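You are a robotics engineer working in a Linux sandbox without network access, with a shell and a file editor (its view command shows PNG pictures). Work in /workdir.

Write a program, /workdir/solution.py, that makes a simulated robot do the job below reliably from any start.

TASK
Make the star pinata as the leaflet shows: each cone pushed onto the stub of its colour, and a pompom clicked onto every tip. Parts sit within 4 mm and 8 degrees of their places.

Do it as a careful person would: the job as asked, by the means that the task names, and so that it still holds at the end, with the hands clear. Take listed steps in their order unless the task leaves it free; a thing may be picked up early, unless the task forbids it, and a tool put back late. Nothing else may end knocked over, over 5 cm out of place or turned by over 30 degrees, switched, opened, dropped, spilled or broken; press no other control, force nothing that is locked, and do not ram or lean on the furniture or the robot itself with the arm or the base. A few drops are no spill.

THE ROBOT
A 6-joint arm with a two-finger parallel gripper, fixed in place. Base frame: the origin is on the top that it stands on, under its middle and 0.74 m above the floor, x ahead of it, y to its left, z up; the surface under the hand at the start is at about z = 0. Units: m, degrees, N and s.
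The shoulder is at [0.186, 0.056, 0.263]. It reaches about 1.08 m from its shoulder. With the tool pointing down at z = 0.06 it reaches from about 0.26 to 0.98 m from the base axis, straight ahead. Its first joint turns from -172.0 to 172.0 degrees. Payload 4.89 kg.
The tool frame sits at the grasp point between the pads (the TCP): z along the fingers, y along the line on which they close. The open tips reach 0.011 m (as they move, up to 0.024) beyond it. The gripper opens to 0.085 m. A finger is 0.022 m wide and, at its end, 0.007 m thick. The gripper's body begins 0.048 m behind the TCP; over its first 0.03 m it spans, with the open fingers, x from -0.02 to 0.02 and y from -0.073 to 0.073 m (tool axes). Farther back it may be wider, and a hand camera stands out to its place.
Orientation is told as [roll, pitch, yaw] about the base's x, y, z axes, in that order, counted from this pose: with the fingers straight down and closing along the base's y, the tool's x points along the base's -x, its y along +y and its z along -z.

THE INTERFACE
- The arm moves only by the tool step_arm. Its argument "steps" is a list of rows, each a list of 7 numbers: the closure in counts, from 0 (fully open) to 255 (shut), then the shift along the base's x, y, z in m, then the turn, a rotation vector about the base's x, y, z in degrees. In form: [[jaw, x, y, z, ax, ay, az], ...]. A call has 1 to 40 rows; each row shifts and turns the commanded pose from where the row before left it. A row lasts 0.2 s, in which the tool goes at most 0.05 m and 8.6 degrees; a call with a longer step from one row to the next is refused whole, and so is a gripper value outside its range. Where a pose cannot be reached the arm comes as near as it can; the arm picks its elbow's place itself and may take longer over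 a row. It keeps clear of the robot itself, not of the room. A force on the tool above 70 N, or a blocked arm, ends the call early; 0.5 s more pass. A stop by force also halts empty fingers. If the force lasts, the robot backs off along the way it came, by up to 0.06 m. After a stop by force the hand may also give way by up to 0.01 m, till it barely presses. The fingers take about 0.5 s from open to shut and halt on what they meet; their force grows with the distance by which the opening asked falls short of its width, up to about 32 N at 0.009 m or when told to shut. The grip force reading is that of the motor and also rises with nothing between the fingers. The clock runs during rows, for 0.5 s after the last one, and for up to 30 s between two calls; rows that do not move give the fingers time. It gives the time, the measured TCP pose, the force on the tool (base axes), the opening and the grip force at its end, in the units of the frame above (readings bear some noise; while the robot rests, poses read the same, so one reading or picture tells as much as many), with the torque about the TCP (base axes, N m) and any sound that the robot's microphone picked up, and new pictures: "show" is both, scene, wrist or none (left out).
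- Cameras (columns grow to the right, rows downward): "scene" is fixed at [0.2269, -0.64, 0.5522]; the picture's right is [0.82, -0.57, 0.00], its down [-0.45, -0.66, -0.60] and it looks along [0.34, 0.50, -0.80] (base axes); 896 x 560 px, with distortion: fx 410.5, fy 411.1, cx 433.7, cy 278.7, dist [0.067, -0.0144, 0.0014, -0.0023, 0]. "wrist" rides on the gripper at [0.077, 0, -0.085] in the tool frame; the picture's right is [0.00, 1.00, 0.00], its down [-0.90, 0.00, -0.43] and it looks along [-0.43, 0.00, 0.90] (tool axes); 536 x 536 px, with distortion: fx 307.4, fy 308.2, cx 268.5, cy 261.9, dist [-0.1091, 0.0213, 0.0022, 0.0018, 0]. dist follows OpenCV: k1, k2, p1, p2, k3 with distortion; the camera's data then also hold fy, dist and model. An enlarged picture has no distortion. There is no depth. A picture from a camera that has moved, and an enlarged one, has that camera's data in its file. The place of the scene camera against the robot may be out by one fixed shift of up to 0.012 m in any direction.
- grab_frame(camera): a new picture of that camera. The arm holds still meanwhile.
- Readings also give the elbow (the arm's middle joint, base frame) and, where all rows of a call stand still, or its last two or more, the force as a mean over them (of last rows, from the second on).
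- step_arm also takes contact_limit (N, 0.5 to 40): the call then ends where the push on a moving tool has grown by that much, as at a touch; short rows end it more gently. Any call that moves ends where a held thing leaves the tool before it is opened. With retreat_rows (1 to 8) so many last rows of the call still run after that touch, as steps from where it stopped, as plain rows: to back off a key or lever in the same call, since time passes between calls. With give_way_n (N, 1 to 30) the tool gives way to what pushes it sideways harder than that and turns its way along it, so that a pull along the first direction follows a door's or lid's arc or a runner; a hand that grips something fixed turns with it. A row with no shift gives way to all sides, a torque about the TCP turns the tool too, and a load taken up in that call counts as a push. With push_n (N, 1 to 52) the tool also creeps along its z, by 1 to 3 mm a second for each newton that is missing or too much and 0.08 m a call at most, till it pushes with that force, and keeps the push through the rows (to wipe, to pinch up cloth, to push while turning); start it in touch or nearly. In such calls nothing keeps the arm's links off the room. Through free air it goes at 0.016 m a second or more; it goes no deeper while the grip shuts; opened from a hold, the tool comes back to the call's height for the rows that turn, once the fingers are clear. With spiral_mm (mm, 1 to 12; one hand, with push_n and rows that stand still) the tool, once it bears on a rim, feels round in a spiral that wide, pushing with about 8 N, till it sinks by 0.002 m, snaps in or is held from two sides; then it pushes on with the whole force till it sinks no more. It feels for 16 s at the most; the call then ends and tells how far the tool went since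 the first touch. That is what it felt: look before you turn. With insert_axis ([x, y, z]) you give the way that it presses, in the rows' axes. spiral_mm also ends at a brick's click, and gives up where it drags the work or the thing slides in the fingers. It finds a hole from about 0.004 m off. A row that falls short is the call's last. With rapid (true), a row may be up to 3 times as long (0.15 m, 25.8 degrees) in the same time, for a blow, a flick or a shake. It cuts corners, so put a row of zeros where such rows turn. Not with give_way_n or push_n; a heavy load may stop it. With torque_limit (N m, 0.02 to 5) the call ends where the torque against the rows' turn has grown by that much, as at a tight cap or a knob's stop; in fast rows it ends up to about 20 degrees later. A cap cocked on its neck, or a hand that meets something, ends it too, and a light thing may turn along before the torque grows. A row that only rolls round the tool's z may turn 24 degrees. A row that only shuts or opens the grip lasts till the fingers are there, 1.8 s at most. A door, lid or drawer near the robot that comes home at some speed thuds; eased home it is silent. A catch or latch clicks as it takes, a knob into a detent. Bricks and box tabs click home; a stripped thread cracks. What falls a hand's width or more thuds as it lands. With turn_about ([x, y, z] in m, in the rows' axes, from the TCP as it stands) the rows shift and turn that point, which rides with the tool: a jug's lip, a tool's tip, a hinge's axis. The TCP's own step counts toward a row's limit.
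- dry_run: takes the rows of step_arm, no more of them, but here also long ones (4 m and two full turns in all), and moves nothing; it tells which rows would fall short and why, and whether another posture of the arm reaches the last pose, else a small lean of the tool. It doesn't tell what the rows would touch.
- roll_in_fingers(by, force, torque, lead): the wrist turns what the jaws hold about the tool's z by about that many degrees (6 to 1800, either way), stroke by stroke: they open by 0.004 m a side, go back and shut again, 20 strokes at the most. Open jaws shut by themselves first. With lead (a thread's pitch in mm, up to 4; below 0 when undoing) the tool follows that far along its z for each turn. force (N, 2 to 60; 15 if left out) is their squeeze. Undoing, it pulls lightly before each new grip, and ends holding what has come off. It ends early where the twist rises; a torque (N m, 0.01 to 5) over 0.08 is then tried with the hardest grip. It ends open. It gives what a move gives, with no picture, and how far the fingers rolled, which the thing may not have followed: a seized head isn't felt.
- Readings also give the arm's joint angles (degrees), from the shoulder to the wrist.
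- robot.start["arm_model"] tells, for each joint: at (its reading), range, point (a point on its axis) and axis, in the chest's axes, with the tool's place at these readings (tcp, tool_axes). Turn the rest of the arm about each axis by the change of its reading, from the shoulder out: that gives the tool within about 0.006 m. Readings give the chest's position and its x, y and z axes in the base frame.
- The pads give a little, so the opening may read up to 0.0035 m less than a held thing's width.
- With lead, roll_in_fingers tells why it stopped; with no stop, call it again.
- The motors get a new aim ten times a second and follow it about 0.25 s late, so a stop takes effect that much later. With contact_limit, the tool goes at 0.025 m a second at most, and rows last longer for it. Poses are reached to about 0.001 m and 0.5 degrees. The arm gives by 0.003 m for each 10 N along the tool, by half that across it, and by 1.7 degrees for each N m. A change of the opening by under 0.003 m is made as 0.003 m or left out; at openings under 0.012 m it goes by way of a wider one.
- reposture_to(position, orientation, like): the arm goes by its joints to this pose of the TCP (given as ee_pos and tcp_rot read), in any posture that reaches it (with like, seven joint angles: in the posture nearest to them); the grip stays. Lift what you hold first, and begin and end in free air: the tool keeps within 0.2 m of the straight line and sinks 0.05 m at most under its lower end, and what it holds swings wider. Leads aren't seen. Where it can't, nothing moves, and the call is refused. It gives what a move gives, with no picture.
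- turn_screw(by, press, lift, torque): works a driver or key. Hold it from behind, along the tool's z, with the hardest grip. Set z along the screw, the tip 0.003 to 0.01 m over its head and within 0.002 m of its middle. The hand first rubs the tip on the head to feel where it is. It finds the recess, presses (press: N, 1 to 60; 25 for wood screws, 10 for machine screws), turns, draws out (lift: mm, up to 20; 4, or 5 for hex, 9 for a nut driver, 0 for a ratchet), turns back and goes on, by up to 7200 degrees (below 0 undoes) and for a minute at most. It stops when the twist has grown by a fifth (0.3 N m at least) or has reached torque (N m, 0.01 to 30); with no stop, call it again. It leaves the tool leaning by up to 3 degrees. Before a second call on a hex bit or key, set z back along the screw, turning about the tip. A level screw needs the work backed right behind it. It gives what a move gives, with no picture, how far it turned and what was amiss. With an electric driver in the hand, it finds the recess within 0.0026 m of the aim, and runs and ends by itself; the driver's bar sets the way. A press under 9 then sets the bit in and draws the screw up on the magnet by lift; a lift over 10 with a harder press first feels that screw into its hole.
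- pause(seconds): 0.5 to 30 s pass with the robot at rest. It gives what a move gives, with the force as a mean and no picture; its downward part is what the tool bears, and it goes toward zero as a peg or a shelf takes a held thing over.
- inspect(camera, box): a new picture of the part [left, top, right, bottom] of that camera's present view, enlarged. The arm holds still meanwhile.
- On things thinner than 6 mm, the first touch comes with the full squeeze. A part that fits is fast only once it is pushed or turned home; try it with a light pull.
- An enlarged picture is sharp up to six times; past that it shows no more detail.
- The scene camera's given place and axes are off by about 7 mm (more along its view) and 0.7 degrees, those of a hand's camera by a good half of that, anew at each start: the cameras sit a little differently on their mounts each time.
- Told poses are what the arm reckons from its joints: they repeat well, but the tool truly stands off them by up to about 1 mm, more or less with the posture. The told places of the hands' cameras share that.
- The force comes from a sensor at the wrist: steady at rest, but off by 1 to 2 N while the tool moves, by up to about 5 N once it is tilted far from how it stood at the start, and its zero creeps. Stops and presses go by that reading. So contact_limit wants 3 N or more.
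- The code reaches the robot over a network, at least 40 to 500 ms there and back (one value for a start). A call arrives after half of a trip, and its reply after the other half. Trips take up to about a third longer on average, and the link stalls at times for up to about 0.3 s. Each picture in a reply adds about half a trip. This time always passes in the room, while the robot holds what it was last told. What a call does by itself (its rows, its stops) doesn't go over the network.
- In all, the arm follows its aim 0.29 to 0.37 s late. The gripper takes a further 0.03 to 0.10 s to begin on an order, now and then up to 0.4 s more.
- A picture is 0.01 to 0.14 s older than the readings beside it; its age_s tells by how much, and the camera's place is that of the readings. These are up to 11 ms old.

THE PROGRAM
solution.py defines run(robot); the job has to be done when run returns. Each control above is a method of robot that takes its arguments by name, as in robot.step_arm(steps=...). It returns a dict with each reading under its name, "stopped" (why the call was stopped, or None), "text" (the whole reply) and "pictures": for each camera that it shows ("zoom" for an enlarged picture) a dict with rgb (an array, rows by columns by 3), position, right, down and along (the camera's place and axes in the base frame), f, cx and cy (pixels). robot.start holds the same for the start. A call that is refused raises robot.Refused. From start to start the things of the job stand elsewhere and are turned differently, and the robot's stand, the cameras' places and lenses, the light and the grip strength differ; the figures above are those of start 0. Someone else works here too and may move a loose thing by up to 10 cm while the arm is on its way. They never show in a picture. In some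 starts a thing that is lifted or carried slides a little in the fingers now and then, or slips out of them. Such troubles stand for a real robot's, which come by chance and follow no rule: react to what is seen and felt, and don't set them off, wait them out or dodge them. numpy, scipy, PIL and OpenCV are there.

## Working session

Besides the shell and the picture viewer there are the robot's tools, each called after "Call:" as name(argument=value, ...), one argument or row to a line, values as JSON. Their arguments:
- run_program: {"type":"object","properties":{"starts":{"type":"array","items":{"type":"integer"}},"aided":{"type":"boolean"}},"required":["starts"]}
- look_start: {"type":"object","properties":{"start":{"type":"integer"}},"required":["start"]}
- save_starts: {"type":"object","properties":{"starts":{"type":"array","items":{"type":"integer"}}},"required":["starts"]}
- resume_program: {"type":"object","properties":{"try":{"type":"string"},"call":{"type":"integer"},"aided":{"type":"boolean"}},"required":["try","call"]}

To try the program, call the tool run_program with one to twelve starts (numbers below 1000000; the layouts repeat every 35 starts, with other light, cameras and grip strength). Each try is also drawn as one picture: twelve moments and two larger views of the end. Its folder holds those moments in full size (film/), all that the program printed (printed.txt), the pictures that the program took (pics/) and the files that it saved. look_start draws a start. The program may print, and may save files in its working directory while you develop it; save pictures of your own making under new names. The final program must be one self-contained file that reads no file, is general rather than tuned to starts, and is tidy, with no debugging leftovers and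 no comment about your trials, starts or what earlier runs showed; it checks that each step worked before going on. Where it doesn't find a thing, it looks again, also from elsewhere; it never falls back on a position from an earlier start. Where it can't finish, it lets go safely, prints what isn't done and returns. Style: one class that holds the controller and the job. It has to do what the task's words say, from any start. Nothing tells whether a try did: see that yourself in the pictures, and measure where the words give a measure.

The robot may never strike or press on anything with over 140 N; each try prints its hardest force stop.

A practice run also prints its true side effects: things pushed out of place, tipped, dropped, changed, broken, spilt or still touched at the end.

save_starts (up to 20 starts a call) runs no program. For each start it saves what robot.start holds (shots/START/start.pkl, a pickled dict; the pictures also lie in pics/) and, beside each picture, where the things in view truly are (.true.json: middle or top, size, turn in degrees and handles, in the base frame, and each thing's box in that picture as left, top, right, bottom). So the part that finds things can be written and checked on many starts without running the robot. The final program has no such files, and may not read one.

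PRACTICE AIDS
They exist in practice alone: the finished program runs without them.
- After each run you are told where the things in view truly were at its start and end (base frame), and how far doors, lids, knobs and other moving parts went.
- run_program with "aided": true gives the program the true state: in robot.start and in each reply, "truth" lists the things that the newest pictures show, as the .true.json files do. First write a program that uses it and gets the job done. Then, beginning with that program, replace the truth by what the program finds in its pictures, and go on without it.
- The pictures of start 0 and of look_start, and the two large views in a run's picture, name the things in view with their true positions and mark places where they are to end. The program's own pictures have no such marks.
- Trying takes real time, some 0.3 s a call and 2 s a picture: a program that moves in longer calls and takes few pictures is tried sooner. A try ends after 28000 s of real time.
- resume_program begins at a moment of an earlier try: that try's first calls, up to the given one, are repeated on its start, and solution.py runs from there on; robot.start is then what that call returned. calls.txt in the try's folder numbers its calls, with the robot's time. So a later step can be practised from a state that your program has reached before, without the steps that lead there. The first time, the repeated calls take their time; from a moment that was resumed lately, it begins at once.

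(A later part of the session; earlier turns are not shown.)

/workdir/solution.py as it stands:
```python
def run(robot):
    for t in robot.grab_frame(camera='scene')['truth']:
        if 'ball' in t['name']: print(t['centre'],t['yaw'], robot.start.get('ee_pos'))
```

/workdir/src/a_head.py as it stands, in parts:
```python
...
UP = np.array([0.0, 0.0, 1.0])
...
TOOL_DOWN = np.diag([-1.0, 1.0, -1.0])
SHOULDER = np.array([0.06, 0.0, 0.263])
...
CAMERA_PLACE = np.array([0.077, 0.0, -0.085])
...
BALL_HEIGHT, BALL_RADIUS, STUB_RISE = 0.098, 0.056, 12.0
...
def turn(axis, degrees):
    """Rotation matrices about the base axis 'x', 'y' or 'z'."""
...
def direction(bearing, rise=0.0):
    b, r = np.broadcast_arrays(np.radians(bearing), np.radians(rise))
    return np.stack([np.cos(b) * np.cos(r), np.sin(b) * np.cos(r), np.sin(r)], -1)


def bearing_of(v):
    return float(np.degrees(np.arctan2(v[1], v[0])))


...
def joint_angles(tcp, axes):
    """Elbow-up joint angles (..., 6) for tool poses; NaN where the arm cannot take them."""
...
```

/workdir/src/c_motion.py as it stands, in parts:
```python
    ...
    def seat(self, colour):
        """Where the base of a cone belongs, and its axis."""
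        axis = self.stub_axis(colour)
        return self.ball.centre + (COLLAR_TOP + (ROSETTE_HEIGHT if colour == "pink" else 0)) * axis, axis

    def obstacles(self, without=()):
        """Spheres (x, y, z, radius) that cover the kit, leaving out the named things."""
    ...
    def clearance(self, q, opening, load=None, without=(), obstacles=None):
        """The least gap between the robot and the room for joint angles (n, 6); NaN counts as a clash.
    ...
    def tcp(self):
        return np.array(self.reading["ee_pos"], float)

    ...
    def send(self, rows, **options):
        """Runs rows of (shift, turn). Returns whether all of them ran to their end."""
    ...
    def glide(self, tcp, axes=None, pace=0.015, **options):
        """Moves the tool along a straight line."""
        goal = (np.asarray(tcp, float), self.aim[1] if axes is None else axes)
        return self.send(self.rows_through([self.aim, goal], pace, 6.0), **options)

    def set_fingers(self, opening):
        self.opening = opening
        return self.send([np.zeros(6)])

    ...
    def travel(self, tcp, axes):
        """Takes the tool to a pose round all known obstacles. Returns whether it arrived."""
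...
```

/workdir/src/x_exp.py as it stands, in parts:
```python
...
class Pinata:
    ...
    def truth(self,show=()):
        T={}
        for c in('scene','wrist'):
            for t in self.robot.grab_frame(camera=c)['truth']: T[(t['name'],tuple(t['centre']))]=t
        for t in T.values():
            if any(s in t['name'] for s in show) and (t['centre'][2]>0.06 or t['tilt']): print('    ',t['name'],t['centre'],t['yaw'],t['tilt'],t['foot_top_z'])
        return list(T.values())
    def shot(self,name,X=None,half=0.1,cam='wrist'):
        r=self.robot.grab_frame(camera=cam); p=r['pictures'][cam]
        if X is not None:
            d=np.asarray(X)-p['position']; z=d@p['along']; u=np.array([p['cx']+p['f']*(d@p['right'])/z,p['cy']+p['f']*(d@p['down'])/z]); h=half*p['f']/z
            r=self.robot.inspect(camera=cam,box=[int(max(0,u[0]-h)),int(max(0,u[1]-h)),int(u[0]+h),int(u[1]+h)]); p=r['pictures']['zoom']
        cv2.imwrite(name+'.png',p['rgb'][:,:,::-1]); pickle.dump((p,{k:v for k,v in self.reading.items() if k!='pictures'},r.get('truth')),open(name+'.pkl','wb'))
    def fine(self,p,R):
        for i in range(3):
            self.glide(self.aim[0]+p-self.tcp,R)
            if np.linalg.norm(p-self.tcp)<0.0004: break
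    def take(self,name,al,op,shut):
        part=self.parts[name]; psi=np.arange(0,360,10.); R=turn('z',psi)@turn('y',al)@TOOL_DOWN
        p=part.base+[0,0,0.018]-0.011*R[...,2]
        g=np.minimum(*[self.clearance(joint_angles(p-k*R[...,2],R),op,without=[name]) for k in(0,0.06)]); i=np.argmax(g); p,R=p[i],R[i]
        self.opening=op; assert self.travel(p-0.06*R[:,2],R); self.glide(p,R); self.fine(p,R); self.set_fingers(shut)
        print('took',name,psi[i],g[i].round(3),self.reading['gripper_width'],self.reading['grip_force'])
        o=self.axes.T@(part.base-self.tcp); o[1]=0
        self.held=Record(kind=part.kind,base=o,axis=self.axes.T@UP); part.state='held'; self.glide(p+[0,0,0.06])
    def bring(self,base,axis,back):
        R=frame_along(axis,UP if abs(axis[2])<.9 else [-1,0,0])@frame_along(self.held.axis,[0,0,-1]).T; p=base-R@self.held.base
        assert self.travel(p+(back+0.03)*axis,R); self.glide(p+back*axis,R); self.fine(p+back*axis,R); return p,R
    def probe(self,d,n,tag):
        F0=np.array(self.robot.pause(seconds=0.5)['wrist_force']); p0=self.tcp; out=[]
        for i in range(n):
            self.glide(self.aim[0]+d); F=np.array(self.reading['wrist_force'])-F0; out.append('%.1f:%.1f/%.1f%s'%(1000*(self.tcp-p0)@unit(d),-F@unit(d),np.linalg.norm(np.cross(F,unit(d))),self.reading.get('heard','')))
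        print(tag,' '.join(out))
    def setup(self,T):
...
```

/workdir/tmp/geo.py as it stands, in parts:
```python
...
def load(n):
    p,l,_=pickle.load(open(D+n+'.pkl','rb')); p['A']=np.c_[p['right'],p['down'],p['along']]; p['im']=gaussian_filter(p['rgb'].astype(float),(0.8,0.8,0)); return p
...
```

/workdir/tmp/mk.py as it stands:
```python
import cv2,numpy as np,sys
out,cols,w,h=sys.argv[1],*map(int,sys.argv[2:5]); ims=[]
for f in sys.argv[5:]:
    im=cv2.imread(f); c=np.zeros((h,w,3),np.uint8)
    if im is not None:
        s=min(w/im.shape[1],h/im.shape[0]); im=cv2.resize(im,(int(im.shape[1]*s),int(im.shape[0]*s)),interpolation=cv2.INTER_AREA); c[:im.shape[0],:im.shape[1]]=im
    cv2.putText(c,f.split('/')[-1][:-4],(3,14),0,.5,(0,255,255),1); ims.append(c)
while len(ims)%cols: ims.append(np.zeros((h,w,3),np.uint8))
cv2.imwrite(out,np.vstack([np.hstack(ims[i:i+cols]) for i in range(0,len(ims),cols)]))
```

```bash
cd /workdir
cat > src/y_exp.py <<'E'
def refresh(s):
    for t in s.truth():
        if 'ball' in t['name']: c=t['centre']; s.ball=Record(centre=np.array([c[0],c[1],BALL_HEIGHT]),axes=turn('z',t['yaw']))
def run(robot):
    s=Pinata(robot); s.setup(robot.start['truth']); s.leaflet=Record(foot=np.array([0.516,-0.111,0]),bearing=3.5)
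    for col,pp in(('green',6),('orange',1),('purple',0),('yellow',3)):
        name='pompom %d'%pp; part=s.parts[name]
        psi=np.arange(0,360,15.); R=turn('z',psi)@TOOL_DOWN; p=part.base+[0,0,0.028]+0*R[...,2]; q=s.parts[col].base+[0,0,0.088+0.028]+0*R[...,2]
        g=np.minimum(s.clearance(joint_angles(p,R),0.045,without=[name]),s.clearance(joint_angles(q,R),0.045,without=[col])); i=np.argmax(g); p,q,R=p[i],q[i],R[i]
        s.opening=0.045; assert s.travel(p+[0,0,.05],R); s.glide(p); s.fine(p,R); s.set_fingers(0.019); print('pompom',g[i].round(3),(s.tcp-p).round(4),s.reading['gripper_width'],s.reading['grip_force'])
        s.held=Record(kind='pompom',base=np.array([0,0,0.028]),axis=-UP); part.state='held'; s.glide(p+[0,0,.06])
        assert s.travel(q+[0,0,.04],R); s.glide(q+[0,0,.014]); s.fine(q+[0,0,.014],R); s.probe(-UP*0.002,5,'on'); s.held=None; s.set_fingers(0.045); s.glide(q+[0,0,.05])
        s.take(col,60,0.07,0.0365); refresh(s); base,a=s.seat(col); p,R=s.bring(base,a,0.024)
        s.probe(-a*0.003,8,col); s.held=None; s.set_fingers(0.06); s.glide(s.aim[0]-0.07*R[:,2]); s.truth(['ball',col,'pompom'])
        s.parts[col]=Record(kind='cone',base=base,axis=a,state='fitted')
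    s.travel([0.5,-0.35,0.35],TOOL_DOWN); s.shot('end',s.ball.centre,0.2,'scene'); s.set_fingers(0.0)
E
sed -i "s/print('took',name,psi\[i\],g\[i\].round(3),/print('took',name,psi[i],g[i].round(3),(self.tcp-p).round(4),/" src/x_exp.py
cat src/a_head.py src/x_exp.py src/c_motion.py src/y_exp.py > solution.py
```

```text
(no output)
```

Call:
run_program(
  starts=[28],
  aided=true,
)

```text
start 28: the program ran to its end; ended at 325 s after 185 calls; force stops 0; side effects: none; picture: runs/013_start28/film.png
truly, at the start (base frame, m): pinata ball middle [0.566, -0.288, 0.092], turned 36.0 degrees; red cone middle [0.694, -0.531, 0.05], turned -107.0 degrees; yellow cone middle [0.253, -0.547, 0.05], turned 76.0 degrees; blue cone middle [0.876, -0.314, 0.05], turned -111.0 degrees; orange cone middle [0.21, -0.32, 0.05], turned -106.0 degrees; green cone middle [0.761, -0.213, 0.05], turned 64.0 degrees; purple cone middle [0.161, -0.471, 0.05], turned -92.0 degrees; pink cone middle [0.721, -0.413, 0.05], turned -169.0 degrees; gold rosette middle [0.36, -0.282, 0.005], turned -103.0 degrees; white pompom middle [0.409, -0.424, 0.013], turned 113.0 degrees; white pompom middle [0.278, -0.341, 0.013], turned -144.0 degrees; white pompom middle [0.567, -0.542, 0.013], turned 108.0 degrees; white pompom middle [0.521, -0.515, 0.013], turned -74.0 degrees; white pompom middle [0.834, -0.497, 0.013], turned 74.0 degrees; white pompom middle [1.022, -0.371, 0.013], turned -111.0 degrees; white pompom middle [0.887, -0.252, 0.013], turned 49.0 degrees
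truly, at the end (base frame, m): pinata ball middle [0.566, -0.288, 0.092], turned 36.0 degrees; red cone middle [0.694, -0.531, 0.05], turned -107.0 degrees; yellow cone middle [0.555, -0.183, 0.117], turned -173.0 degrees; blue cone middle [0.876, -0.314, 0.05], turned -111.0 degrees; orange cone middle [0.482, -0.35, 0.118], turned -62.0 degrees; green cone middle [0.578, -0.395, 0.118], turned 160.0 degrees; purple cone middle [0.663, -0.33, 0.117], turned 62.0 degrees; pink cone middle [0.721, -0.413, 0.05], turned -169.0 degrees; gold rosette middle [0.36, -0.282, 0.005], turned -103.0 degrees; white pompom middle [0.711, -0.351, 0.123], turned -114.0 degrees; white pompom middle [0.44, -0.382, 0.125], turned -111.0 degrees; white pompom middle [0.567, -0.542, 0.013], turned 108.0 degrees; white pompom middle [0.552, -0.163, 0.013], turned 34.0 degrees; white pompom middle [0.834, -0.497, 0.013], turned 74.0 degrees; white pompom middle [1.022, -0.371, 0.013], turned -111.0 degrees; white pompom middle [0.584, -0.448, 0.124], turned 102.0 degrees
pompom 0.014 [-0.0001  0.      0.0002] 0.0239 18.2
on 2.1:-0.1/0.8 2.7:2.5/1.0 6.4:0.7/0.6 8.3:0.6/0.1 10.2:0.5/0.5
took green 50.0 0.0 [ 0.0003 -0.0002  0.0002] 0.0393 7.7
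green 3.2:-0.5/0.4 5.6:0.4/0.8 8.7:0.4/1.7 11.8:0.4/0.9 14.8:0.3/1.8 17.5:0.6/2.2 19.8:3.5/1.4 22.3:4.9/1.3
     pinata ball [0.566, -0.287, 0.092] 36.0 0 [0.0, 0.183]
     green cone [0.578, -0.394, 0.118] 160.0 82 [0.086, 0.149]
     white pompom [0.583, -0.446, 0.124] 102.0 82 [0.11, 0.138]
pompom 0.011 [0.     0.     0.0001] 0.0235 17.8
on 2.3:-0.2/0.4 4.2:-0.3/0.5 6.3:-0.6/0.1 8.4:-0.1/0.2 10.3:0.0/0.6
took orange 30.0 0.011 [ 0.0003  0.     -0.0003] 0.0393 7.5
orange 3.4:0.1/0.5 5.8:1.9/1.0 9.5:0.3/0.4 11.7:0.5/0.1 15.2:0.9/1.3 18.6:0.6/0.3 21.2:0.4/0.1 23.7:0.6/0.4
     pinata ball [0.566, -0.287, 0.092] 37.0 0 [0.0, 0.183]
     orange cone [0.482, -0.35, 0.118] -61.0 82 [0.082, 0.154]
     white pompom [0.44, -0.381, 0.125] -110.0 82 [0.11, 0.14]
     white pompom [0.585, -0.446, 0.124] 103.0 82 [0.11, 0.138]
pompom 0.015 [-0.0002 -0.0001  0.0002] 0.0235 18.1
on 1.9:0.0/0.4 3.7:0.0/0.2 5.9:-0.1/0.6 8.2:0.1/0.2 9.9:0.1/0.7
took purple 30.0 0.011 [0.0005 0.0001 0.0002] 0.0399 12.3
purple 2.4:0.8/0.2 5.2:1.7/0.4 7.8:3.4/3.7 11.3:2.1/2.9 14.0:1.6/1.5 16.7:2.0/2.2 20.0:3.0/3.9 22.2:3.0/4.3
     pinata ball [0.566, -0.287, 0.092] 37.0 0 [0.0, 0.183]
     purple cone [0.662, -0.328, 0.117] 63.0 83 [0.083, 0.151]
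     white pompom [0.711, -0.349, 0.123] -114.0 83 [0.109, 0.138]
     white pompom [0.44, -0.381, 0.125] -110.0 82 [0.11, 0.14]
     white pompom [0.584, -0.446, 0.124] 103.0 82 [0.11, 0.138]
pompom 0.011 [-0.0005  0.0006 -0.0007] 0.0235 18.2
on 1.9:-0.2/0.3 4.0:-0.5/0.5 4.1:4.5/0.7 4.1:8.8/1.8 6.1:8.6/1.3
took yellow 160.0 0.011 [-0.0001 -0.0002  0.0004] 0.0399 9.7
yellow 3.2:0.1/0.6 6.0:0.7/0.4 7.9:3.3/0.7 11.6:1.9/1.8 14.9:1.6/1.7 17.6:1.7/2.0 20.7:1.6/2.0 23.6:1.6/2.2
     pinata ball [0.566, -0.288, 0.092] 36.0 0 [0.0, 0.183]
     yellow cone [0.555, -0.183, 0.117] -173.0 82 [0.087, 0.148]
     white pompom [0.711, -0.351, 0.123] -114.0 83 [0.109, 0.138]
     white pompom [0.44, -0.382, 0.125] -111.0 82 [0.11, 0.14]
     white pompom [0.584, -0.448, 0.124] 102.0 82 [0.11, 0.138]
```

```bash
cd /workdir
cat > src/y_exp.py <<'E'
def state(s):
    T=s.truth(); b=[t for t in T if 'ball' in t['name']][0]; c=np.array(b['centre']); c[2]=.098
    print('   ball',b['centre'][:2],b['yaw'],b['tilt'],' '.join('%s %.1f/%d'%(t['name'][:3],1000*np.linalg.norm(t['centre']-c),t['tilt']) for t in T if t['centre'][2]>.1))
    return c,T
def run(robot):
    s=Pinata(robot); s.setup(robot.grab_frame(camera='scene')['truth']); s.parts={}; s.leaflet=Record(foot=np.array([0.516,-0.111,0]),bearing=3.5)
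    s.opening=0.0
    c,T=state(s); b=276
    a=direction(b,8); z=-direction(b+180,82); R=np.column_stack([np.cross(a,z),a,z])
    if np.isnan(joint_angles(c+0.2*a,R)).any(): R=R@turn('z',180)
    for L,D in((0.1,0.07),(0.1,0.06),(0.1,0.05),(0.1,0.04),(0.1,0.03)):
        P=[np.array(t['centre']) for t in T if 'pompom' in t['name'] and t['centre'][2]>.1]; p=max(P,key=lambda p:(p-c)@a)
        hit=p+(0.013+0.007)*a-0.014*z
        if s.tcp[2]>.3: s.glide(hit+D*a+[0,0,.1],R,pace=.04)
        s.glide(hit+D*a,R)
        s.send([np.r_[-L*a,0,0,0],np.r_[L*a,0,0,0]],rapid=True); print(L,D,s.reading.get('heard'),s.reading['stopped'],(s.tcp-s.aim[0]).round(4))
        c,T=state(s)
        if s.reading.get('heard'): break
E
cat src/a_head.py src/x_exp.py src/c_motion.py src/y_exp.py > solution.py
```

```text
(no output)
```

Call:
resume_program(
  try="013_start28",
  call=185,
  aided=true,
)

```text
start 28: the program ran to its end; ended at 342 s after 12 calls; force stops 0; side effects: none; picture: runs/014_start28/film.png
truly, at the start (base frame, m): pinata ball middle [0.566, -0.288, 0.092], turned 36.0 degrees; red cone middle [0.694, -0.531, 0.05], turned -107.0 degrees; yellow cone middle [0.253, -0.547, 0.05], turned 76.0 degrees; blue cone middle [0.876, -0.314, 0.05], turned -111.0 degrees; orange cone middle [0.21, -0.32, 0.05], turned -106.0 degrees; green cone middle [0.761, -0.213, 0.05], turned 64.0 degrees; purple cone middle [0.161, -0.471, 0.05], turned -92.0 degrees; pink cone middle [0.721, -0.413, 0.05], turned -169.0 degrees; gold rosette middle [0.36, -0.282, 0.005], turned -103.0 degrees; white pompom middle [0.409, -0.424, 0.013], turned 113.0 degrees; white pompom middle [0.278, -0.341, 0.013], turned -144.0 degrees; white pompom middle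 [0.567, -0.542, 0.013], turned 108.0 degrees; white pompom middle [0.521, -0.515, 0.013], turned -74.0 degrees; white pompom middle [0.834, -0.497, 0.013], turned 74.0 degrees; white pompom middle [1.022, -0.371, 0.013], turned -111.0 degrees; white pompom middle [0.887, -0.252, 0.013], turned 49.0 degrees
truly, at the end (base frame, m): pinata ball middle [0.565, -0.28, 0.092], turned 36.0 degrees; red cone middle [0.694, -0.531, 0.05], turned -107.0 degrees; yellow cone middle [0.555, -0.176, 0.117], turned -173.0 degrees; blue cone middle [0.876, -0.314, 0.05], turned -111.0 degrees; orange cone middle [0.48, -0.342, 0.118], turned -62.0 degrees; green cone middle [0.576, -0.385, 0.118], turned 157.0 degrees; purple cone middle [0.661, -0.323, 0.117], turned 62.0 degrees; pink cone middle [0.721, -0.413, 0.05], turned -169.0 degrees; gold rosette middle [0.36, -0.282, 0.005], turned -103.0 degrees; white pompom middle [0.71, -0.344, 0.123], turned -115.0 degrees; white pompom middle [0.438, -0.373, 0.125], turned -110.0 degrees; white pompom middle [0.567, -0.542, 0.013], turned 108.0 degrees; white pompom middle [0.552, -0.163, 0.013], turned 34.0 degrees; white pompom middle [0.834, -0.497, 0.013], turned 74.0 degrees; white pompom middle [0.58, -0.436, 0.125], turned 105.0 degrees
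   ball [0.566, -0.288] 36.0 0 yel 107.3/82 ora 106.3/82 gre 109.5/82 pur 107.4/83 whi 160.1/83 whi 159.5/82 whi 163.1/82
0.1 0.07 None None [-0.0003  0.0024 -0.0021]
   ball [0.566, -0.288] 36.0 0 yel 107.3/82 ora 106.3/82 gre 108.5/82 pur 107.4/83 whi 160.1/83 whi 158.9/82 whi 161.2/82
0.1 0.06 snap None [-0.0002  0.0023 -0.0011]
   ball [0.565, -0.28] 36.0 0 yel 106.2/82 ora 107.1/82 gre 107.5/82 pur 106.9/83 whi 160.5/83 whi 159.7/82 whi 159.0/82
```

```bash
cd /workdir
python - <<'E'
import re
s=open('/workdir/src/y_exp.py').read()
s=s[:s.index("    c,T=state(s); b=276")]+'''    c,T=state(s)
    for b,seq in((276,((.1,.068),(.1,.066),(.1,.064),(.1,.062),(.1,.06))),(216,((.15,.108),(.15,.104),(.15,.1),(.15,.096),(.15,.092))),(336,((.15,.08),))):
      a=direction(b,8); z=-direction(b+180,82); R=np.column_stack([np.cross(a,z),a,z])
      if np.isnan(joint_angles(c+0.2*a,R)).any(): R=R@turn('z',180)
      for k,(L,D) in enumerate(seq):
        P=[np.array(t['centre']) for t in T if 'pompom' in t['name'] and t['centre'][2]>.1]; p=max(P,key=lambda p:(p-c)@a)
        hit=p+(0.013+0.007)*a-0.014*z
        if k==0: s.glide(s.aim[0]+[0,0,.1]); s.travel(hit+D*a+[0,0,.1],R)
        s.glide(hit+D*a,R)
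        s.send([np.r_[-L*a,0,0,0],np.r_[L*a,0,0,0]],rapid=True); print(b,L,D,s.reading.get('heard'),s.reading['stopped'],(s.tcp-s.aim[0]).round(4))
        c,T=state(s)
        if s.reading.get('heard'): break
'''
open('/workdir/src/y_exp.py','w').write(s)
E
cat src/a_head.py src/x_exp.py src/c_motion.py src/y_exp.py > solution.py
```

```text
(no output)
```

Call:
resume_program(
  try="013_start28",
  call=185,
  aided=true,
)

```text
start 28: the program ran to its end; ended at 384 s after 37 calls; force stops 0; side effects: none; picture: runs/015_start28/film.png
truly, at the start (base frame, m): pinata ball middle [0.566, -0.288, 0.092], turned 36.0 degrees; red cone middle [0.694, -0.531, 0.05], turned -107.0 degrees; yellow cone middle [0.253, -0.547, 0.05], turned 76.0 degrees; blue cone middle [0.876, -0.314, 0.05], turned -111.0 degrees; orange cone middle [0.21, -0.32, 0.05], turned -106.0 degrees; green cone middle [0.761, -0.213, 0.05], turned 64.0 degrees; purple cone middle [0.161, -0.471, 0.05], turned -92.0 degrees; pink cone middle [0.721, -0.413, 0.05], turned -169.0 degrees; gold rosette middle [0.36, -0.282, 0.005], turned -103.0 degrees; white pompom middle [0.409, -0.424, 0.013], turned 113.0 degrees; white pompom middle [0.278, -0.341, 0.013], turned -144.0 degrees; white pompom middle [0.567, -0.542, 0.013], turned 108.0 degrees; white pompom middle [0.521, -0.515, 0.013], turned -74.0 degrees; white pompom middle [0.834, -0.497, 0.013], turned 74.0 degrees; white pompom middle [1.022, -0.371, 0.013], turned -111.0 degrees; white pompom middle [0.887, -0.252, 0.013], turned 49.0 degrees
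truly, at the end (base frame, m): pinata ball middle [0.564, -0.28, 0.092], turned 31.0 degrees; red cone middle [0.694, -0.531, 0.05], turned -107.0 degrees; yellow cone middle [0.563, -0.175, 0.117], turned -179.0 degrees; orange cone middle [0.472, -0.333, 0.117], turned -70.0 degrees; green cone middle [0.568, -0.386, 0.117], turned 156.0 degrees; purple cone middle [0.657, -0.331, 0.117], turned 57.0 degrees; pink cone middle [0.721, -0.413, 0.05], turned -169.0 degrees; gold rosette middle [0.36, -0.282, 0.005], turned -103.0 degrees; white pompom middle [0.427, -0.357, 0.125], turned -119.0 degrees; white pompom middle [0.567, -0.542, 0.013], turned 108.0 degrees; white pompom middle [0.552, -0.163, 0.013], turned 34.0 degrees; white pompom middle [0.834, -0.497, 0.013], turned 74.0 degrees; white pompom middle [0.57, -0.437, 0.125], turned 102.0 degrees; leaflet middle [0.506, -0.014, 0.133], turned 3.0 degrees
   ball [0.566, -0.288] 36.0 0 yel 107.3/82 ora 106.3/82 gre 109.5/82 pur 107.4/83 whi 160.1/83 whi 159.5/82 whi 163.1/82
276 0.1 0.068 None None [-0.0009  0.0009 -0.0007]
   ball [0.566, -0.288] 36.0 0 yel 107.3/82 ora 106.3/82 gre 107.4/82 pur 107.4/83 whi 160.1/83 whi 159.5/82 whi 160.0/82
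276 0.1 0.066 None None [-0.0002  0.0006 -0.0001]
   ball [0.566, -0.286] 36.0 0 yel 107.3/82 ora 106.3/82 gre 106.5/82 pur 106.5/83 whi 160.1/83 whi 159.5/82 whi 158.1/83
276 0.1 0.064 snap None [-0.0011  0.0003 -0.0005]
   ball [0.565, -0.281] 36.0 0 yel 107.3/82 ora 106.3/82 gre 106.5/82 pur 107.4/83 whi 160.1/83 whi 158.7/82 whi 158.1/82
216 0.15 0.108 None None [-0.0002 -0.     -0.0006]
   ball [0.565, -0.281] 36.0 0 ora 106.3/82 gre 106.5/82 whi 158.7/82 whi 158.1/82
216 0.15 0.104 None None [-0.0002  0.0005  0.0001]
   ball [0.565, -0.281] 36.0 0 ora 106.3/82 whi 158.7/82
216 0.15 0.1 snap None [-0.0002 -0.0012 -0.0009]
   ball [0.567, -0.28] 36.0 0 ora 106.7/82 whi 158.7/82
336 0.15 0.08 None None [-0.0021  0.0009 -0.0008]
   ball [0.564, -0.28] 31.0 0 yel 106.7/82 ora 107.9/82 gre 107.8/82 whi 159.5/82 whi 159.4/82 lea 274.5/0 pur 107.8/83
```

```bash
cd /workdir
ls shots/0 shots/0/pics; python tmp/mk.py tmp/a.png 4 448 280 shots/{0,3,5,8,11,15,17,19,22,25,27,33}/pics/000_scene.png; python tmp/mk.py tmp/b.png 5 360 360 runs/005_start28/{ball0,ball1,ball2,ball3,ball4,part0,part1,part2,part3}.png runs/010_start28/green_before.png
```

```text
shots/0:
pics
start.pkl

shots/0/pics:
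000_scene.json
000_scene.png
000_scene.true.json
000_wrist.json
000_wrist.png
000_wrist.true.json
```

View /workdir/tmp/a.png

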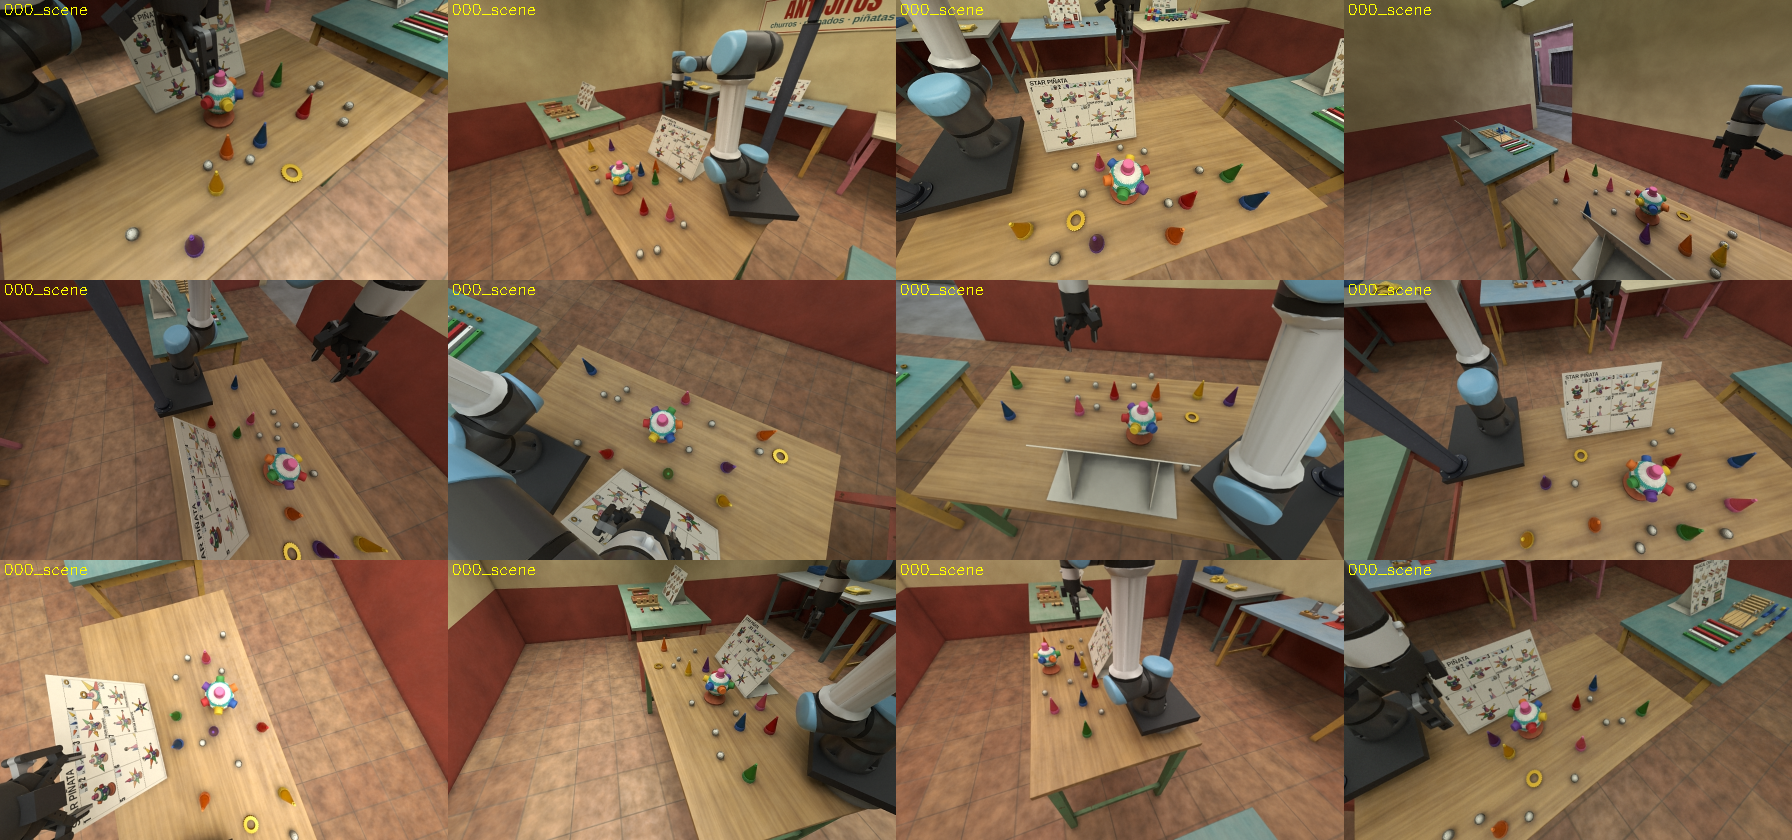

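View /workdir/tmp/b.png

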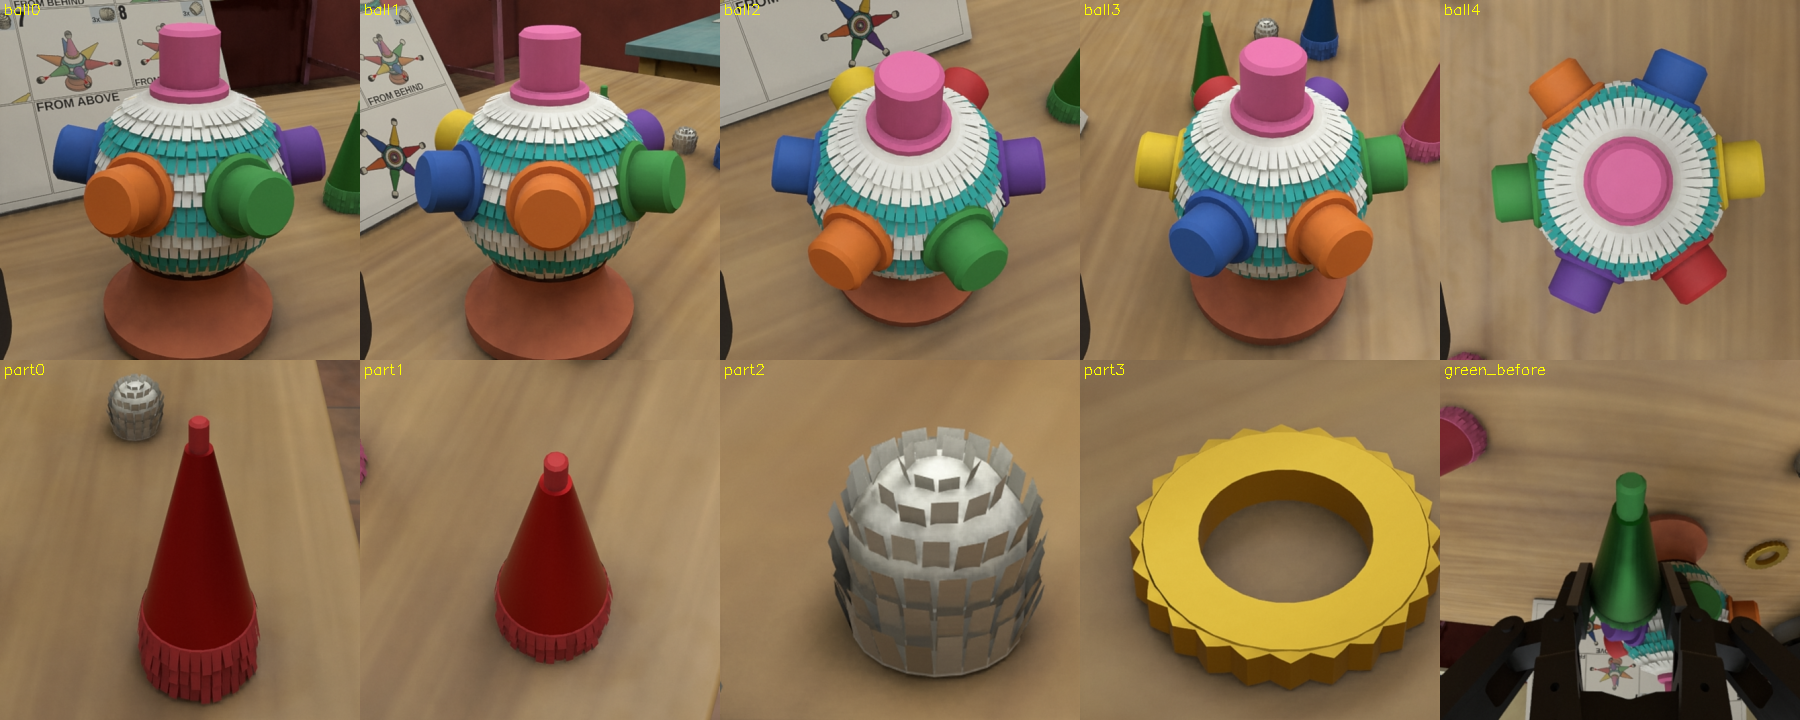

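```bash
cd /workdir; cat > tmp/t.py <<'E'
import pickle,numpy as np
src=open('runs/010_start28/solution.py').read(); g={}; exec(src,g)
d=pickle.load(open('shots/28/start.pkl','rb')); L=pickle.load(open('tmp/layouts.pkl','rb'))
class Stop(Exception): pass
class Rb:
    start=d
    def step_arm(s,steps,**k): s.steps=steps; raise Stop
r=Rb(); s=g['Pinata'](r); s.setup(L[28]); s.leaflet=g['Record'](foot=np.array([0.516,-0.111,0]),bearing=3.5)
p,R=s.aim
try: s.take('green',55,0.07,0.0365)
except Stop: pass
s.parts={}; s.leaflet=None
from scipy.spatial.transform import Rotation
for row in r.steps:
    p=p+row[1:4]; R=Rotation.from_rotvec(row[4:],degrees=True).as_matrix()@R
    H=g['hand_spheres'](.07); P=p+H[:,:3]@R.T; O=s.obstacles()
    print(p.round(3),(np.linalg.norm(P[:,None]-O[:,:3],axis=-1)-O[:,3]-H[:,3:]).min().round(3),end=' | ')
E
python tmp/t.py; cat shots/28/pics/000_wrist.json; cat tmp/geo.py | head -80
```

```text
[ 0.38  -0.272  0.392] 0.252 | [ 0.399 -0.283  0.391] 0.24 | [ 0.42  -0.293  0.388] 0.226 | [ 0.444 -0.302  0.382] 0.21 | [ 0.469 -0.31   0.375] 0.193 | [ 0.495 -0.315  0.365] 0.173 | [ 0.523 -0.318  0.353] 0.153 | [ 0.553 -0.318  0.339] 0.132 | [ 0.581 -0.316  0.323] 0.115 | [ 0.607 -0.312  0.307] 0.101 | [ 0.63  -0.306  0.291] 0.093 | [ 0.652 -0.299  0.275] 0.09 | [ 0.672 -0.291  0.259] 0.09 | [ 0.69  -0.282  0.243] 0.095 | [ 0.706 -0.273  0.228] 0.098 | [ 0.721 -0.263  0.213] 0.096 | [ 0.735 -0.252  0.199] 0.095 | [ 0.747 -0.242  0.185] 0.098 | [ 0.758 -0.232  0.171] 0.103 | [ 0.769 -0.221  0.157] 0.11 | [ 0.778 -0.21   0.144] 0.118 | [ 0.786 -0.2    0.132] 0.127 | [ 0.794 -0.19   0.119] 0.137 | [ 0.8   -0.179  0.107] 0.148 | [ 0.806 -0.169  0.096] 0.158 | [ 0.804 -0.169  0.083] 0.157 | [ 0.801 -0.169  0.07 ] 0.157 | [ 0.798 -0.168  0.059] 0.157 | [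 0.798 -0.168  0.059] 0.157 | {"position": [0.2865, -0.2607, 0.4761], "right": [0.0018, 1.0, 0.0033], "down": [0.9032, -0.003, 0.4292], "along": [0.4292, 0.0022, -0.9032], "f": 307.4, "cx": 268.5, "cy": 261.9, "fy": 308.2, "dist": [-0.1091, 0.0213, 0.0022, 0.0018, 0], "model": "radial", "age_s": 0.031}exec(open('tmp/base.py').read())
from scipy.optimize import least_squares
from scipy.ndimage import map_coordinates, gaussian_filter
D='runs/005_start28/'
def load(n):
    p,l,_=pickle.load(open(D+n+'.pkl','rb')); p['A']=np.c_[p['right'],p['down'],p['along']]; p['im']=gaussian_filter(p['rgb'].astype(float),(0.8,0.8,0)); return p
def proj(p,X,cal):
    d=((X-p['position'])@p['A']-cal[:3])@Rot.from_rotvec(cal[3:6]).as_matrix()
    return d[...,:2]/d[...,2:]*p['f']+[p['cx'],p['cy']]
def basis(a):
    u=unit(np.cross(a,[0.3,0.5,0.1])); return u,np.cross(a,u)
def circ(O,a,r,h,n=48):
    u,v=basis(a); t=np.arange(n)*2*np.pi/n; N=np.outer(np.cos(t),u)+np.outer(np.sin(t),v); return O+h*a+r*N,np.cross(a,N)
def sil(O,a,r0,h0,r1,h1,C,n=8):
    d=C-O; hc=d@a; e=d-hc*a; rho=np.linalg.norm(e); e/=rho; k=(r1-r0)/(h1-h0); c=np.clip((r0+k*(hc-h0))/rho,-1,1)
    P=[];T=[]
    for s in(1,-1):
        N=c*e+s*np.sqrt(1-c*c)*np.cross(a,e); w=np.linspace(.1,.9,n)[:,None]
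        P.append(O+(h0+(h1-h0)*w)*a+(r0+(r1-r0)*w)*N); T.append(np.tile(unit(a+k*N),(n,1)))
    return np.vstack(P),np.vstack(T)
names='x y yaw zc el L r ch rf hf Lt hft'.split()
g0=np.array([0.566,-0.288,36,0.104,10,0.075,0.0155,0.002,0.0205,0.056,0.183,0.157])
def ballpts(g,C):
    x,y,yaw,zc,el,L,r,ch,rf,hf,Lt,hft=g; O=np.array([x,y,zc]); out=[]
    for k in range(7):
        a,l,h=(dirv(yaw+60*k,el),L,hf) if k<6 else (np.array([0,0,1.]),Lt-zc,hft-zc)
        out+=[circ(O,a,r-ch,l),circ(O,a,r,l-ch),sil(O,a,r,h,r,l-ch,C),circ(O,a,rf,h)]
    return np.vstack([o[0] for o in out]),np.vstack([o[1] for o in out])
def conepts(g,C):
    x,y,H,rp,hp,rs,hb,rb,ch=g; O=np.array([x,y,0]); a=np.array([0,0,1.])
    out=[circ(O,a,rp-ch,H,16),sil(O,a,rp,hp,rp,H-ch,C),circ(O,a,rs,hp,24),sil(O,a,rb,hb,rs,hp,C,20),circ(O,a,rb,hb)]
    return np.vstack([o[0] for o in out]),np.vstack([o[1] for o in out])
def rospts(g,C):
    x,y,H,ri,ro=g; O=np.array([x,y,0]); a=np.array([0,0,1.])
    out=[circ(O,a,ri,H),circ(O,a,ro,H)]
    return np.vstack([o[0] for o in out]),np.vstack([o[1] for o in out])
c0=np.array([0.694,-0.531,0.099,0.003,0.09,0.0042,0.02,0.019,0.0006]); r0=np.array([0.36,-0.282,0.009,0.0168,0.026])
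views=[(load(f'ball{k}'),ballpts,slice(6,18)) for k in range(5)]+[(load(f'part{k}'),conepts,slice(18,27)) for k in range(2)]+[(load('part3'),rospts,slice(27,32))]
x=np.r_[np.zeros(6),g0,c0,r0,np.zeros(2*len(views))]
x[6:18]=[0.566,-0.288,35.8,0.098,14,0.076,0.016,0.002,0.022,0.055,0.183,0.155]
x[18:27]=[0.694,-0.531,0.099,0.003,0.089,0.0044,0.02,0.0185,0.0008]
def hidden(P,g,C):
    x,y,yaw,zc,el,L,r,ch,rf,hf,Lt,hft=g; O=np.array([x,y,zc]); d=C-P; d/=np.linalg.norm(d,axis=1)[:,None]
    Q=P[:,None]+np.arange(0.001,0.15,0.001)[None,:,None]*d[:,None]-O; h=np.linalg.norm(Q,axis=2)<0.056
    for k in range(7):
        a,l=(dirv(yaw+60*k,el),L) if k<6 else (np.array([0,0,1.]),Lt-zc)
        t=Q@a; rr=np.linalg.norm(Q-t[...,None]*a,axis=2); h|=(t>0)&(t<l-.0002)&(rr<np.minimum(r,r-ch+l-t)-.0002)
    return h.any(1)
for it,W in enumerate([14,12,10,8,6,5,4,3,3,2,2,2]):
    obs=[]
    for i,(p,fn,sl) in enumerate(views):
        P,T=fn(x[sl],p['position']); u=proj(p,P,x)+x[32+2*i:34+2*i]; t=proj(p,P+1e-4*T,x)+x[32+2*i:34+2*i]-u; n=np.c_[t[:,1],-t[:,0]]; n/=np.linalg.norm(n,axis=1)[:,None]+1e-12
        W0=W;W=W0*(1 if i<5 else 2);s=np.arange(-W-1,W+1.01,.25); q=u[:,None]+s[None,:,None]*n[:,None]
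        pr=np.stack([map_coordinates(p['im'][...,c],[q[...,1],q[...,0]],order=1,mode='nearest') for c in range(3)],-1)
        gr=np.linalg.norm(pr[:,8:]-pr[:,:-8],axis=2); j=gr.argmax(1); ok=(j>0)&(j<gr.shape[1]-1)&(gr.max(1)>10)
        if i<5: ok&=~hidden(P,x[sl],p['position'])
        obs.append((u+s[4:-4][j][:,None]*n,n,ok));W=W0
    def res(x):
        r=[x[:3]/0.004,x[3:6]/0.007,x[32:]/np.repeat([1]*5+[3]*3,2),(x[[6,7,16,18,19,27,28]]-[0.566,-0.288,0.183,0.694,-0.531,0.36,-0.282])/0.0003,(x[[26]]-0.0006)/0.0003,(x[[29]]-0.009)/0.0002,(x[[20]]-0.099)/0.0002]
        for i,((p,fn,sl),(e,n,ok)) in enumerate(zip(views,obs)):
            v=(((proj(p,fn(x[sl],p['position'])[0],x)+x[32+2*i:34+2*i]-e)*n).sum(1))[ok]; c=max(.5,W/4); r.append(0.5*np.sign(v)*np.sqrt(np.log1p((v/c)**2)))
        return np.concatenate(r)
    x=least_squares(res,x,x_scale='jac',max_nfev=10).x
np.set_printoptions(suppress=True,precision=5,linewidth=150)
print('cal',x[:3],np.degrees(x[3:6])); print(dict(zip(names,x[6:18].round(5).tolist()))); print('x,y,H,rp,hp,rs,hb,rb,ch',x[18:27]); print(x[27:32]); print(x[32:])
for i,(p,fn,sl) in enumerate(views):
    im=p['rgb'][:,:,::-1].copy()
    for u in proj(p,fn(x[sl],p['position'])[0],x)+x[32+2*i:34+2*i]: cv2.circle(im,tuple(np.round(u*16).astype(int).tolist()),12,(255,255,0),-1,cv2.LINE_AA,4)
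    cv2.imwrite(f'tmp/o{i}.png',im)
```

```bash
cd /workdir
cat > tmp/t.py <<'E'
import pickle,numpy as np
from scipy.spatial.transform import Rotation
L=pickle.load(open('tmp/layouts.pkl','rb'))
np.set_printoptions(suppress=True,precision=3,linewidth=170)
for k in range(0,35):
    d=pickle.load(open(f'shots/{k}/start.pkl','rb')); p=d['pictures']['wrist']
    R=Rotation.from_euler('xyz',d['tcp_rot'],degrees=True).as_matrix()@np.diag([-1,1,-1.]); t=np.array(d['ee_pos'])
    P=np.array([x['centre'] for x in L[k]])[:,:2]-[.06,0]; b=np.degrees(np.arctan2(P[:,1],P[:,0])); b0=np.degrees(np.arctan2(t[1],t[0]-.06))
    if k%2==0 or k in(17,27): print(k,R.T@(p['position']-t),(R.T@p['along'])[[0,2]],p['rgb'].shape[:2],round(p['f']),np.round(p['dist'][:2],2),'b0 %d range %d %d z %.2f'%(b0,b.min(),b.max(),t[2]),np.median(p['rgb'][:250].reshape(-1,3),0))
p=pickle.load(open('runs/005_start28/part2.pkl','rb'))[0]; print({k:(v if k!='rgb' else v.shape) for k,v in p.items()})
p=pickle.load(open('runs/005_start28/ball2.pkl','rb'))[0]; print({k:(v if k!='rgb' else v.shape) for k,v in p.items()})
E
python tmp/t.py
```

```text
0 [ 0.077 -0.    -0.084] [-0.431  0.902] (536, 536) 307 [-0.11  0.02] b0 -49 range -79 -15 z 0.32 [202. 168. 125.]
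2 [ 0.076  0.    -0.085] [-0.43   0.903] (536, 536) 307 [-0.11  0.02] b0 16 range -53 29 z 0.35 [159. 129.  90.]
4 [ 0.077  0.    -0.084] [-0.43   0.903] (536, 536) 307 [-0.11  0.02] b0 -14 range -80 -23 z 0.34 [161. 130.  90.]
6 [ 0.077  0.    -0.084] [-0.43   0.903] (536, 536) 307 [-0.11  0.02] b0 -85 range -84 -16 z 0.34 [149. 113.  79.]
8 [ 0.077  0.001 -0.084] [-0.431  0.902] (536, 536) 307 [-0.11  0.02] b0 -46 range -65 0 z 0.35 [149. 127. 103.]
10 [ 0.077 -0.001 -0.084] [-0.431  0.902] (536, 536) 307 [-0.11  0.02] b0 -75 range -85 -9 z 0.34 [161. 115.  81.]
12 [ 0.076  0.001 -0.084] [-0.431  0.902] (536, 536) 307 [-0.11  0.02] b0 -17 range -86 -19 z 0.39 [164. 137.  94.]
14 [ 0.077  0.    -0.084] [-0.43   0.903] (536, 536) 307 [-0.11  0.02] b0 -15 range -79 -31 z 0.40 [162. 130.  89.]
16 [ 0.077  0.001 -0.084] [-0.431  0.902] (536, 536) 307 [-0.11  0.02] b0 -52 range -111 -13 z 0.33 [185. 155. 116.]
17 [ 0.078 -0.    -0.084] [-0.431  0.903] (536, 536) 307 [-0.11  0.02] b0 20 range -54 32 z 0.35 [137. 118.  83.]
18 [ 0.077 -0.001 -0.084] [-0.43   0.903] (536, 536) 307 [-0.11  0.02] b0 -49 range -33 40 z 0.31 [126. 104.  81.]
20 [ 0.076  0.    -0.084] [-0.429  0.903] (536, 536) 307 [-0.11  0.02] b0 -20 range -83 -10 z 0.32 [160. 138. 100.]
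22 [ 0.077 -0.001 -0.084] [-0.429  0.903] (536, 536) 307 [-0.11  0.02] b0 103 range 7 93 z 0.38 [217. 190. 147.]
24 [ 0.076 -0.    -0.084] [-0.429  0.903] (536, 536) 307 [-0.11  0.02] b0 -79 range -79 -11 z 0.31 [189. 168. 127.]
26 [ 0.077  0.    -0.084] [-0.43   0.903] (536, 536) 307 [-0.11  0.02] b0 -45 range -73 -13 z 0.39 [165. 134.  98.]
27 [ 0.077  0.001 -0.084] [-0.431  0.902] (536, 536) 307 [-0.11  0.02] b0 -65 range -79 0 z 0.34 [189. 150. 103.]
28 [ 0.076 -0.    -0.084] [-0.431  0.902] (536, 536) 307 [-0.11  0.02] b0 -40 range -77 -16 z 0.39 [144. 120.  90.]
30 [ 0.076  0.    -0.084] [-0.429  0.903] (536, 536) 307 [-0.11  0.02] b0 -73 range -75 -24 z 0.36 [206. 154. 106.]
32 [ 0.076 -0.001 -0.084] [-0.432  0.902] (536, 536) 307 [-0.11  0.02] b0 -41 range -80 -8 z 0.32 [151. 126.  94.]
34 [ 0.078 -0.    -0.084] [-0.43   0.903] (536, 536) 307 [-0.11  0.02] b0 -72 range -93 -1 z 0.33 [163. 128.  97.]
{'position': array([ 0.367, -0.615,  0.162]), 'right': array([ 0.339, -0.941, -0.003]), 'down': array([-0.538, -0.192, -0.821]), 'along': array([ 0.771,  0.28 , -0.572]), 'f': 2783.6, 'cx': 277.2, 'cy': 262.8, 'age_s': 0.034, 'rgb': (536, 536, 3)}
{'position': array([ 0.497, -0.446,  0.345]), 'right': array([ 0.914, -0.407,  0.001]), 'down': array([-0.331, -0.746, -0.578]), 'along': array([ 0.236,  0.528, -0.816]), 'f': 754.1, 'cx': 272.5, 'cy': 259.5, 'age_s': 0.032, 'rgb': (536, 536, 3)}
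```

```bash
cd /workdir; cat > src/y_exp.py <<'E'
SIGHT=15.5
def views_of(target,distance,bearings,tilts,rolls):
    b,t,r=[g.ravel() for g in np.meshgrid(bearings,tilts,rolls)]
    R=turn('z',b)@turn('y',t)@turn('z',r-b)@turn('y',SIGHT)@TOOL_DOWN
    eye=target+distance*direction(b,90-t)
    return eye-R@CAMERA_PLACE,R
def look(s,target,distance,bearings=(0,),tilts=(0,),rolls=np.arange(0,360,30),margin=0.04):
    p,R=views_of(np.asarray(target,float),distance,bearings,tilts,rolls); q=joint_angles(p,R); g=s.clearance(q,s.opening)
    cost=np.where(g>margin,np.abs(np.nan_to_num(q)-s.joints).sum(1),np.inf); i=np.argmin(cost)
    if not np.isfinite(cost[i]): print('no view',target); return False
    return s.travel(p[i],R[i]) and s.send([np.zeros(6)])
def run(robot):
    s=Pinata(robot); T=s.truth(); s.setup(T); s.parts={}
    ball=s.ball; s.ball=None; P=np.array([t['centre'] for t in T])
    spots=[SHOULDER*[1,1,0]+r*direction(b) for r,st in((0.35,50),(0.8,25)) for b in np.arange(-150,151,st)]
    spots.sort(key=lambda x:np.linalg.norm(x-P.mean(0)))
    for k,x in enumerate(spots[:6]):
        if look(s,x,0.62): s.shot(f'survey{k}')
    if ball is None: return
    s.ball=ball; b0=bearing_of(ball.centre)
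    if look(s,ball.centre,0.38): s.shot('over')
    for k,(d,b,t,r) in enumerate([(0.36,0,0,b0+75),(0.36,0,0,b0-75),(0.4,b0+180,30,b0),(0.4,b0-90,30,b0),(0.42,b0+90,25,b0)]):
        if look(s,ball.centre,d,[b,b+20,b-20],[t],[r,r+20,r-20]): s.shot(f'cal{k}',ball.centre,0.1)
E
cat src/a_head.py src/x_exp.py src/c_motion.py src/y_exp.py > solution.py
```

```text
(no output)
```

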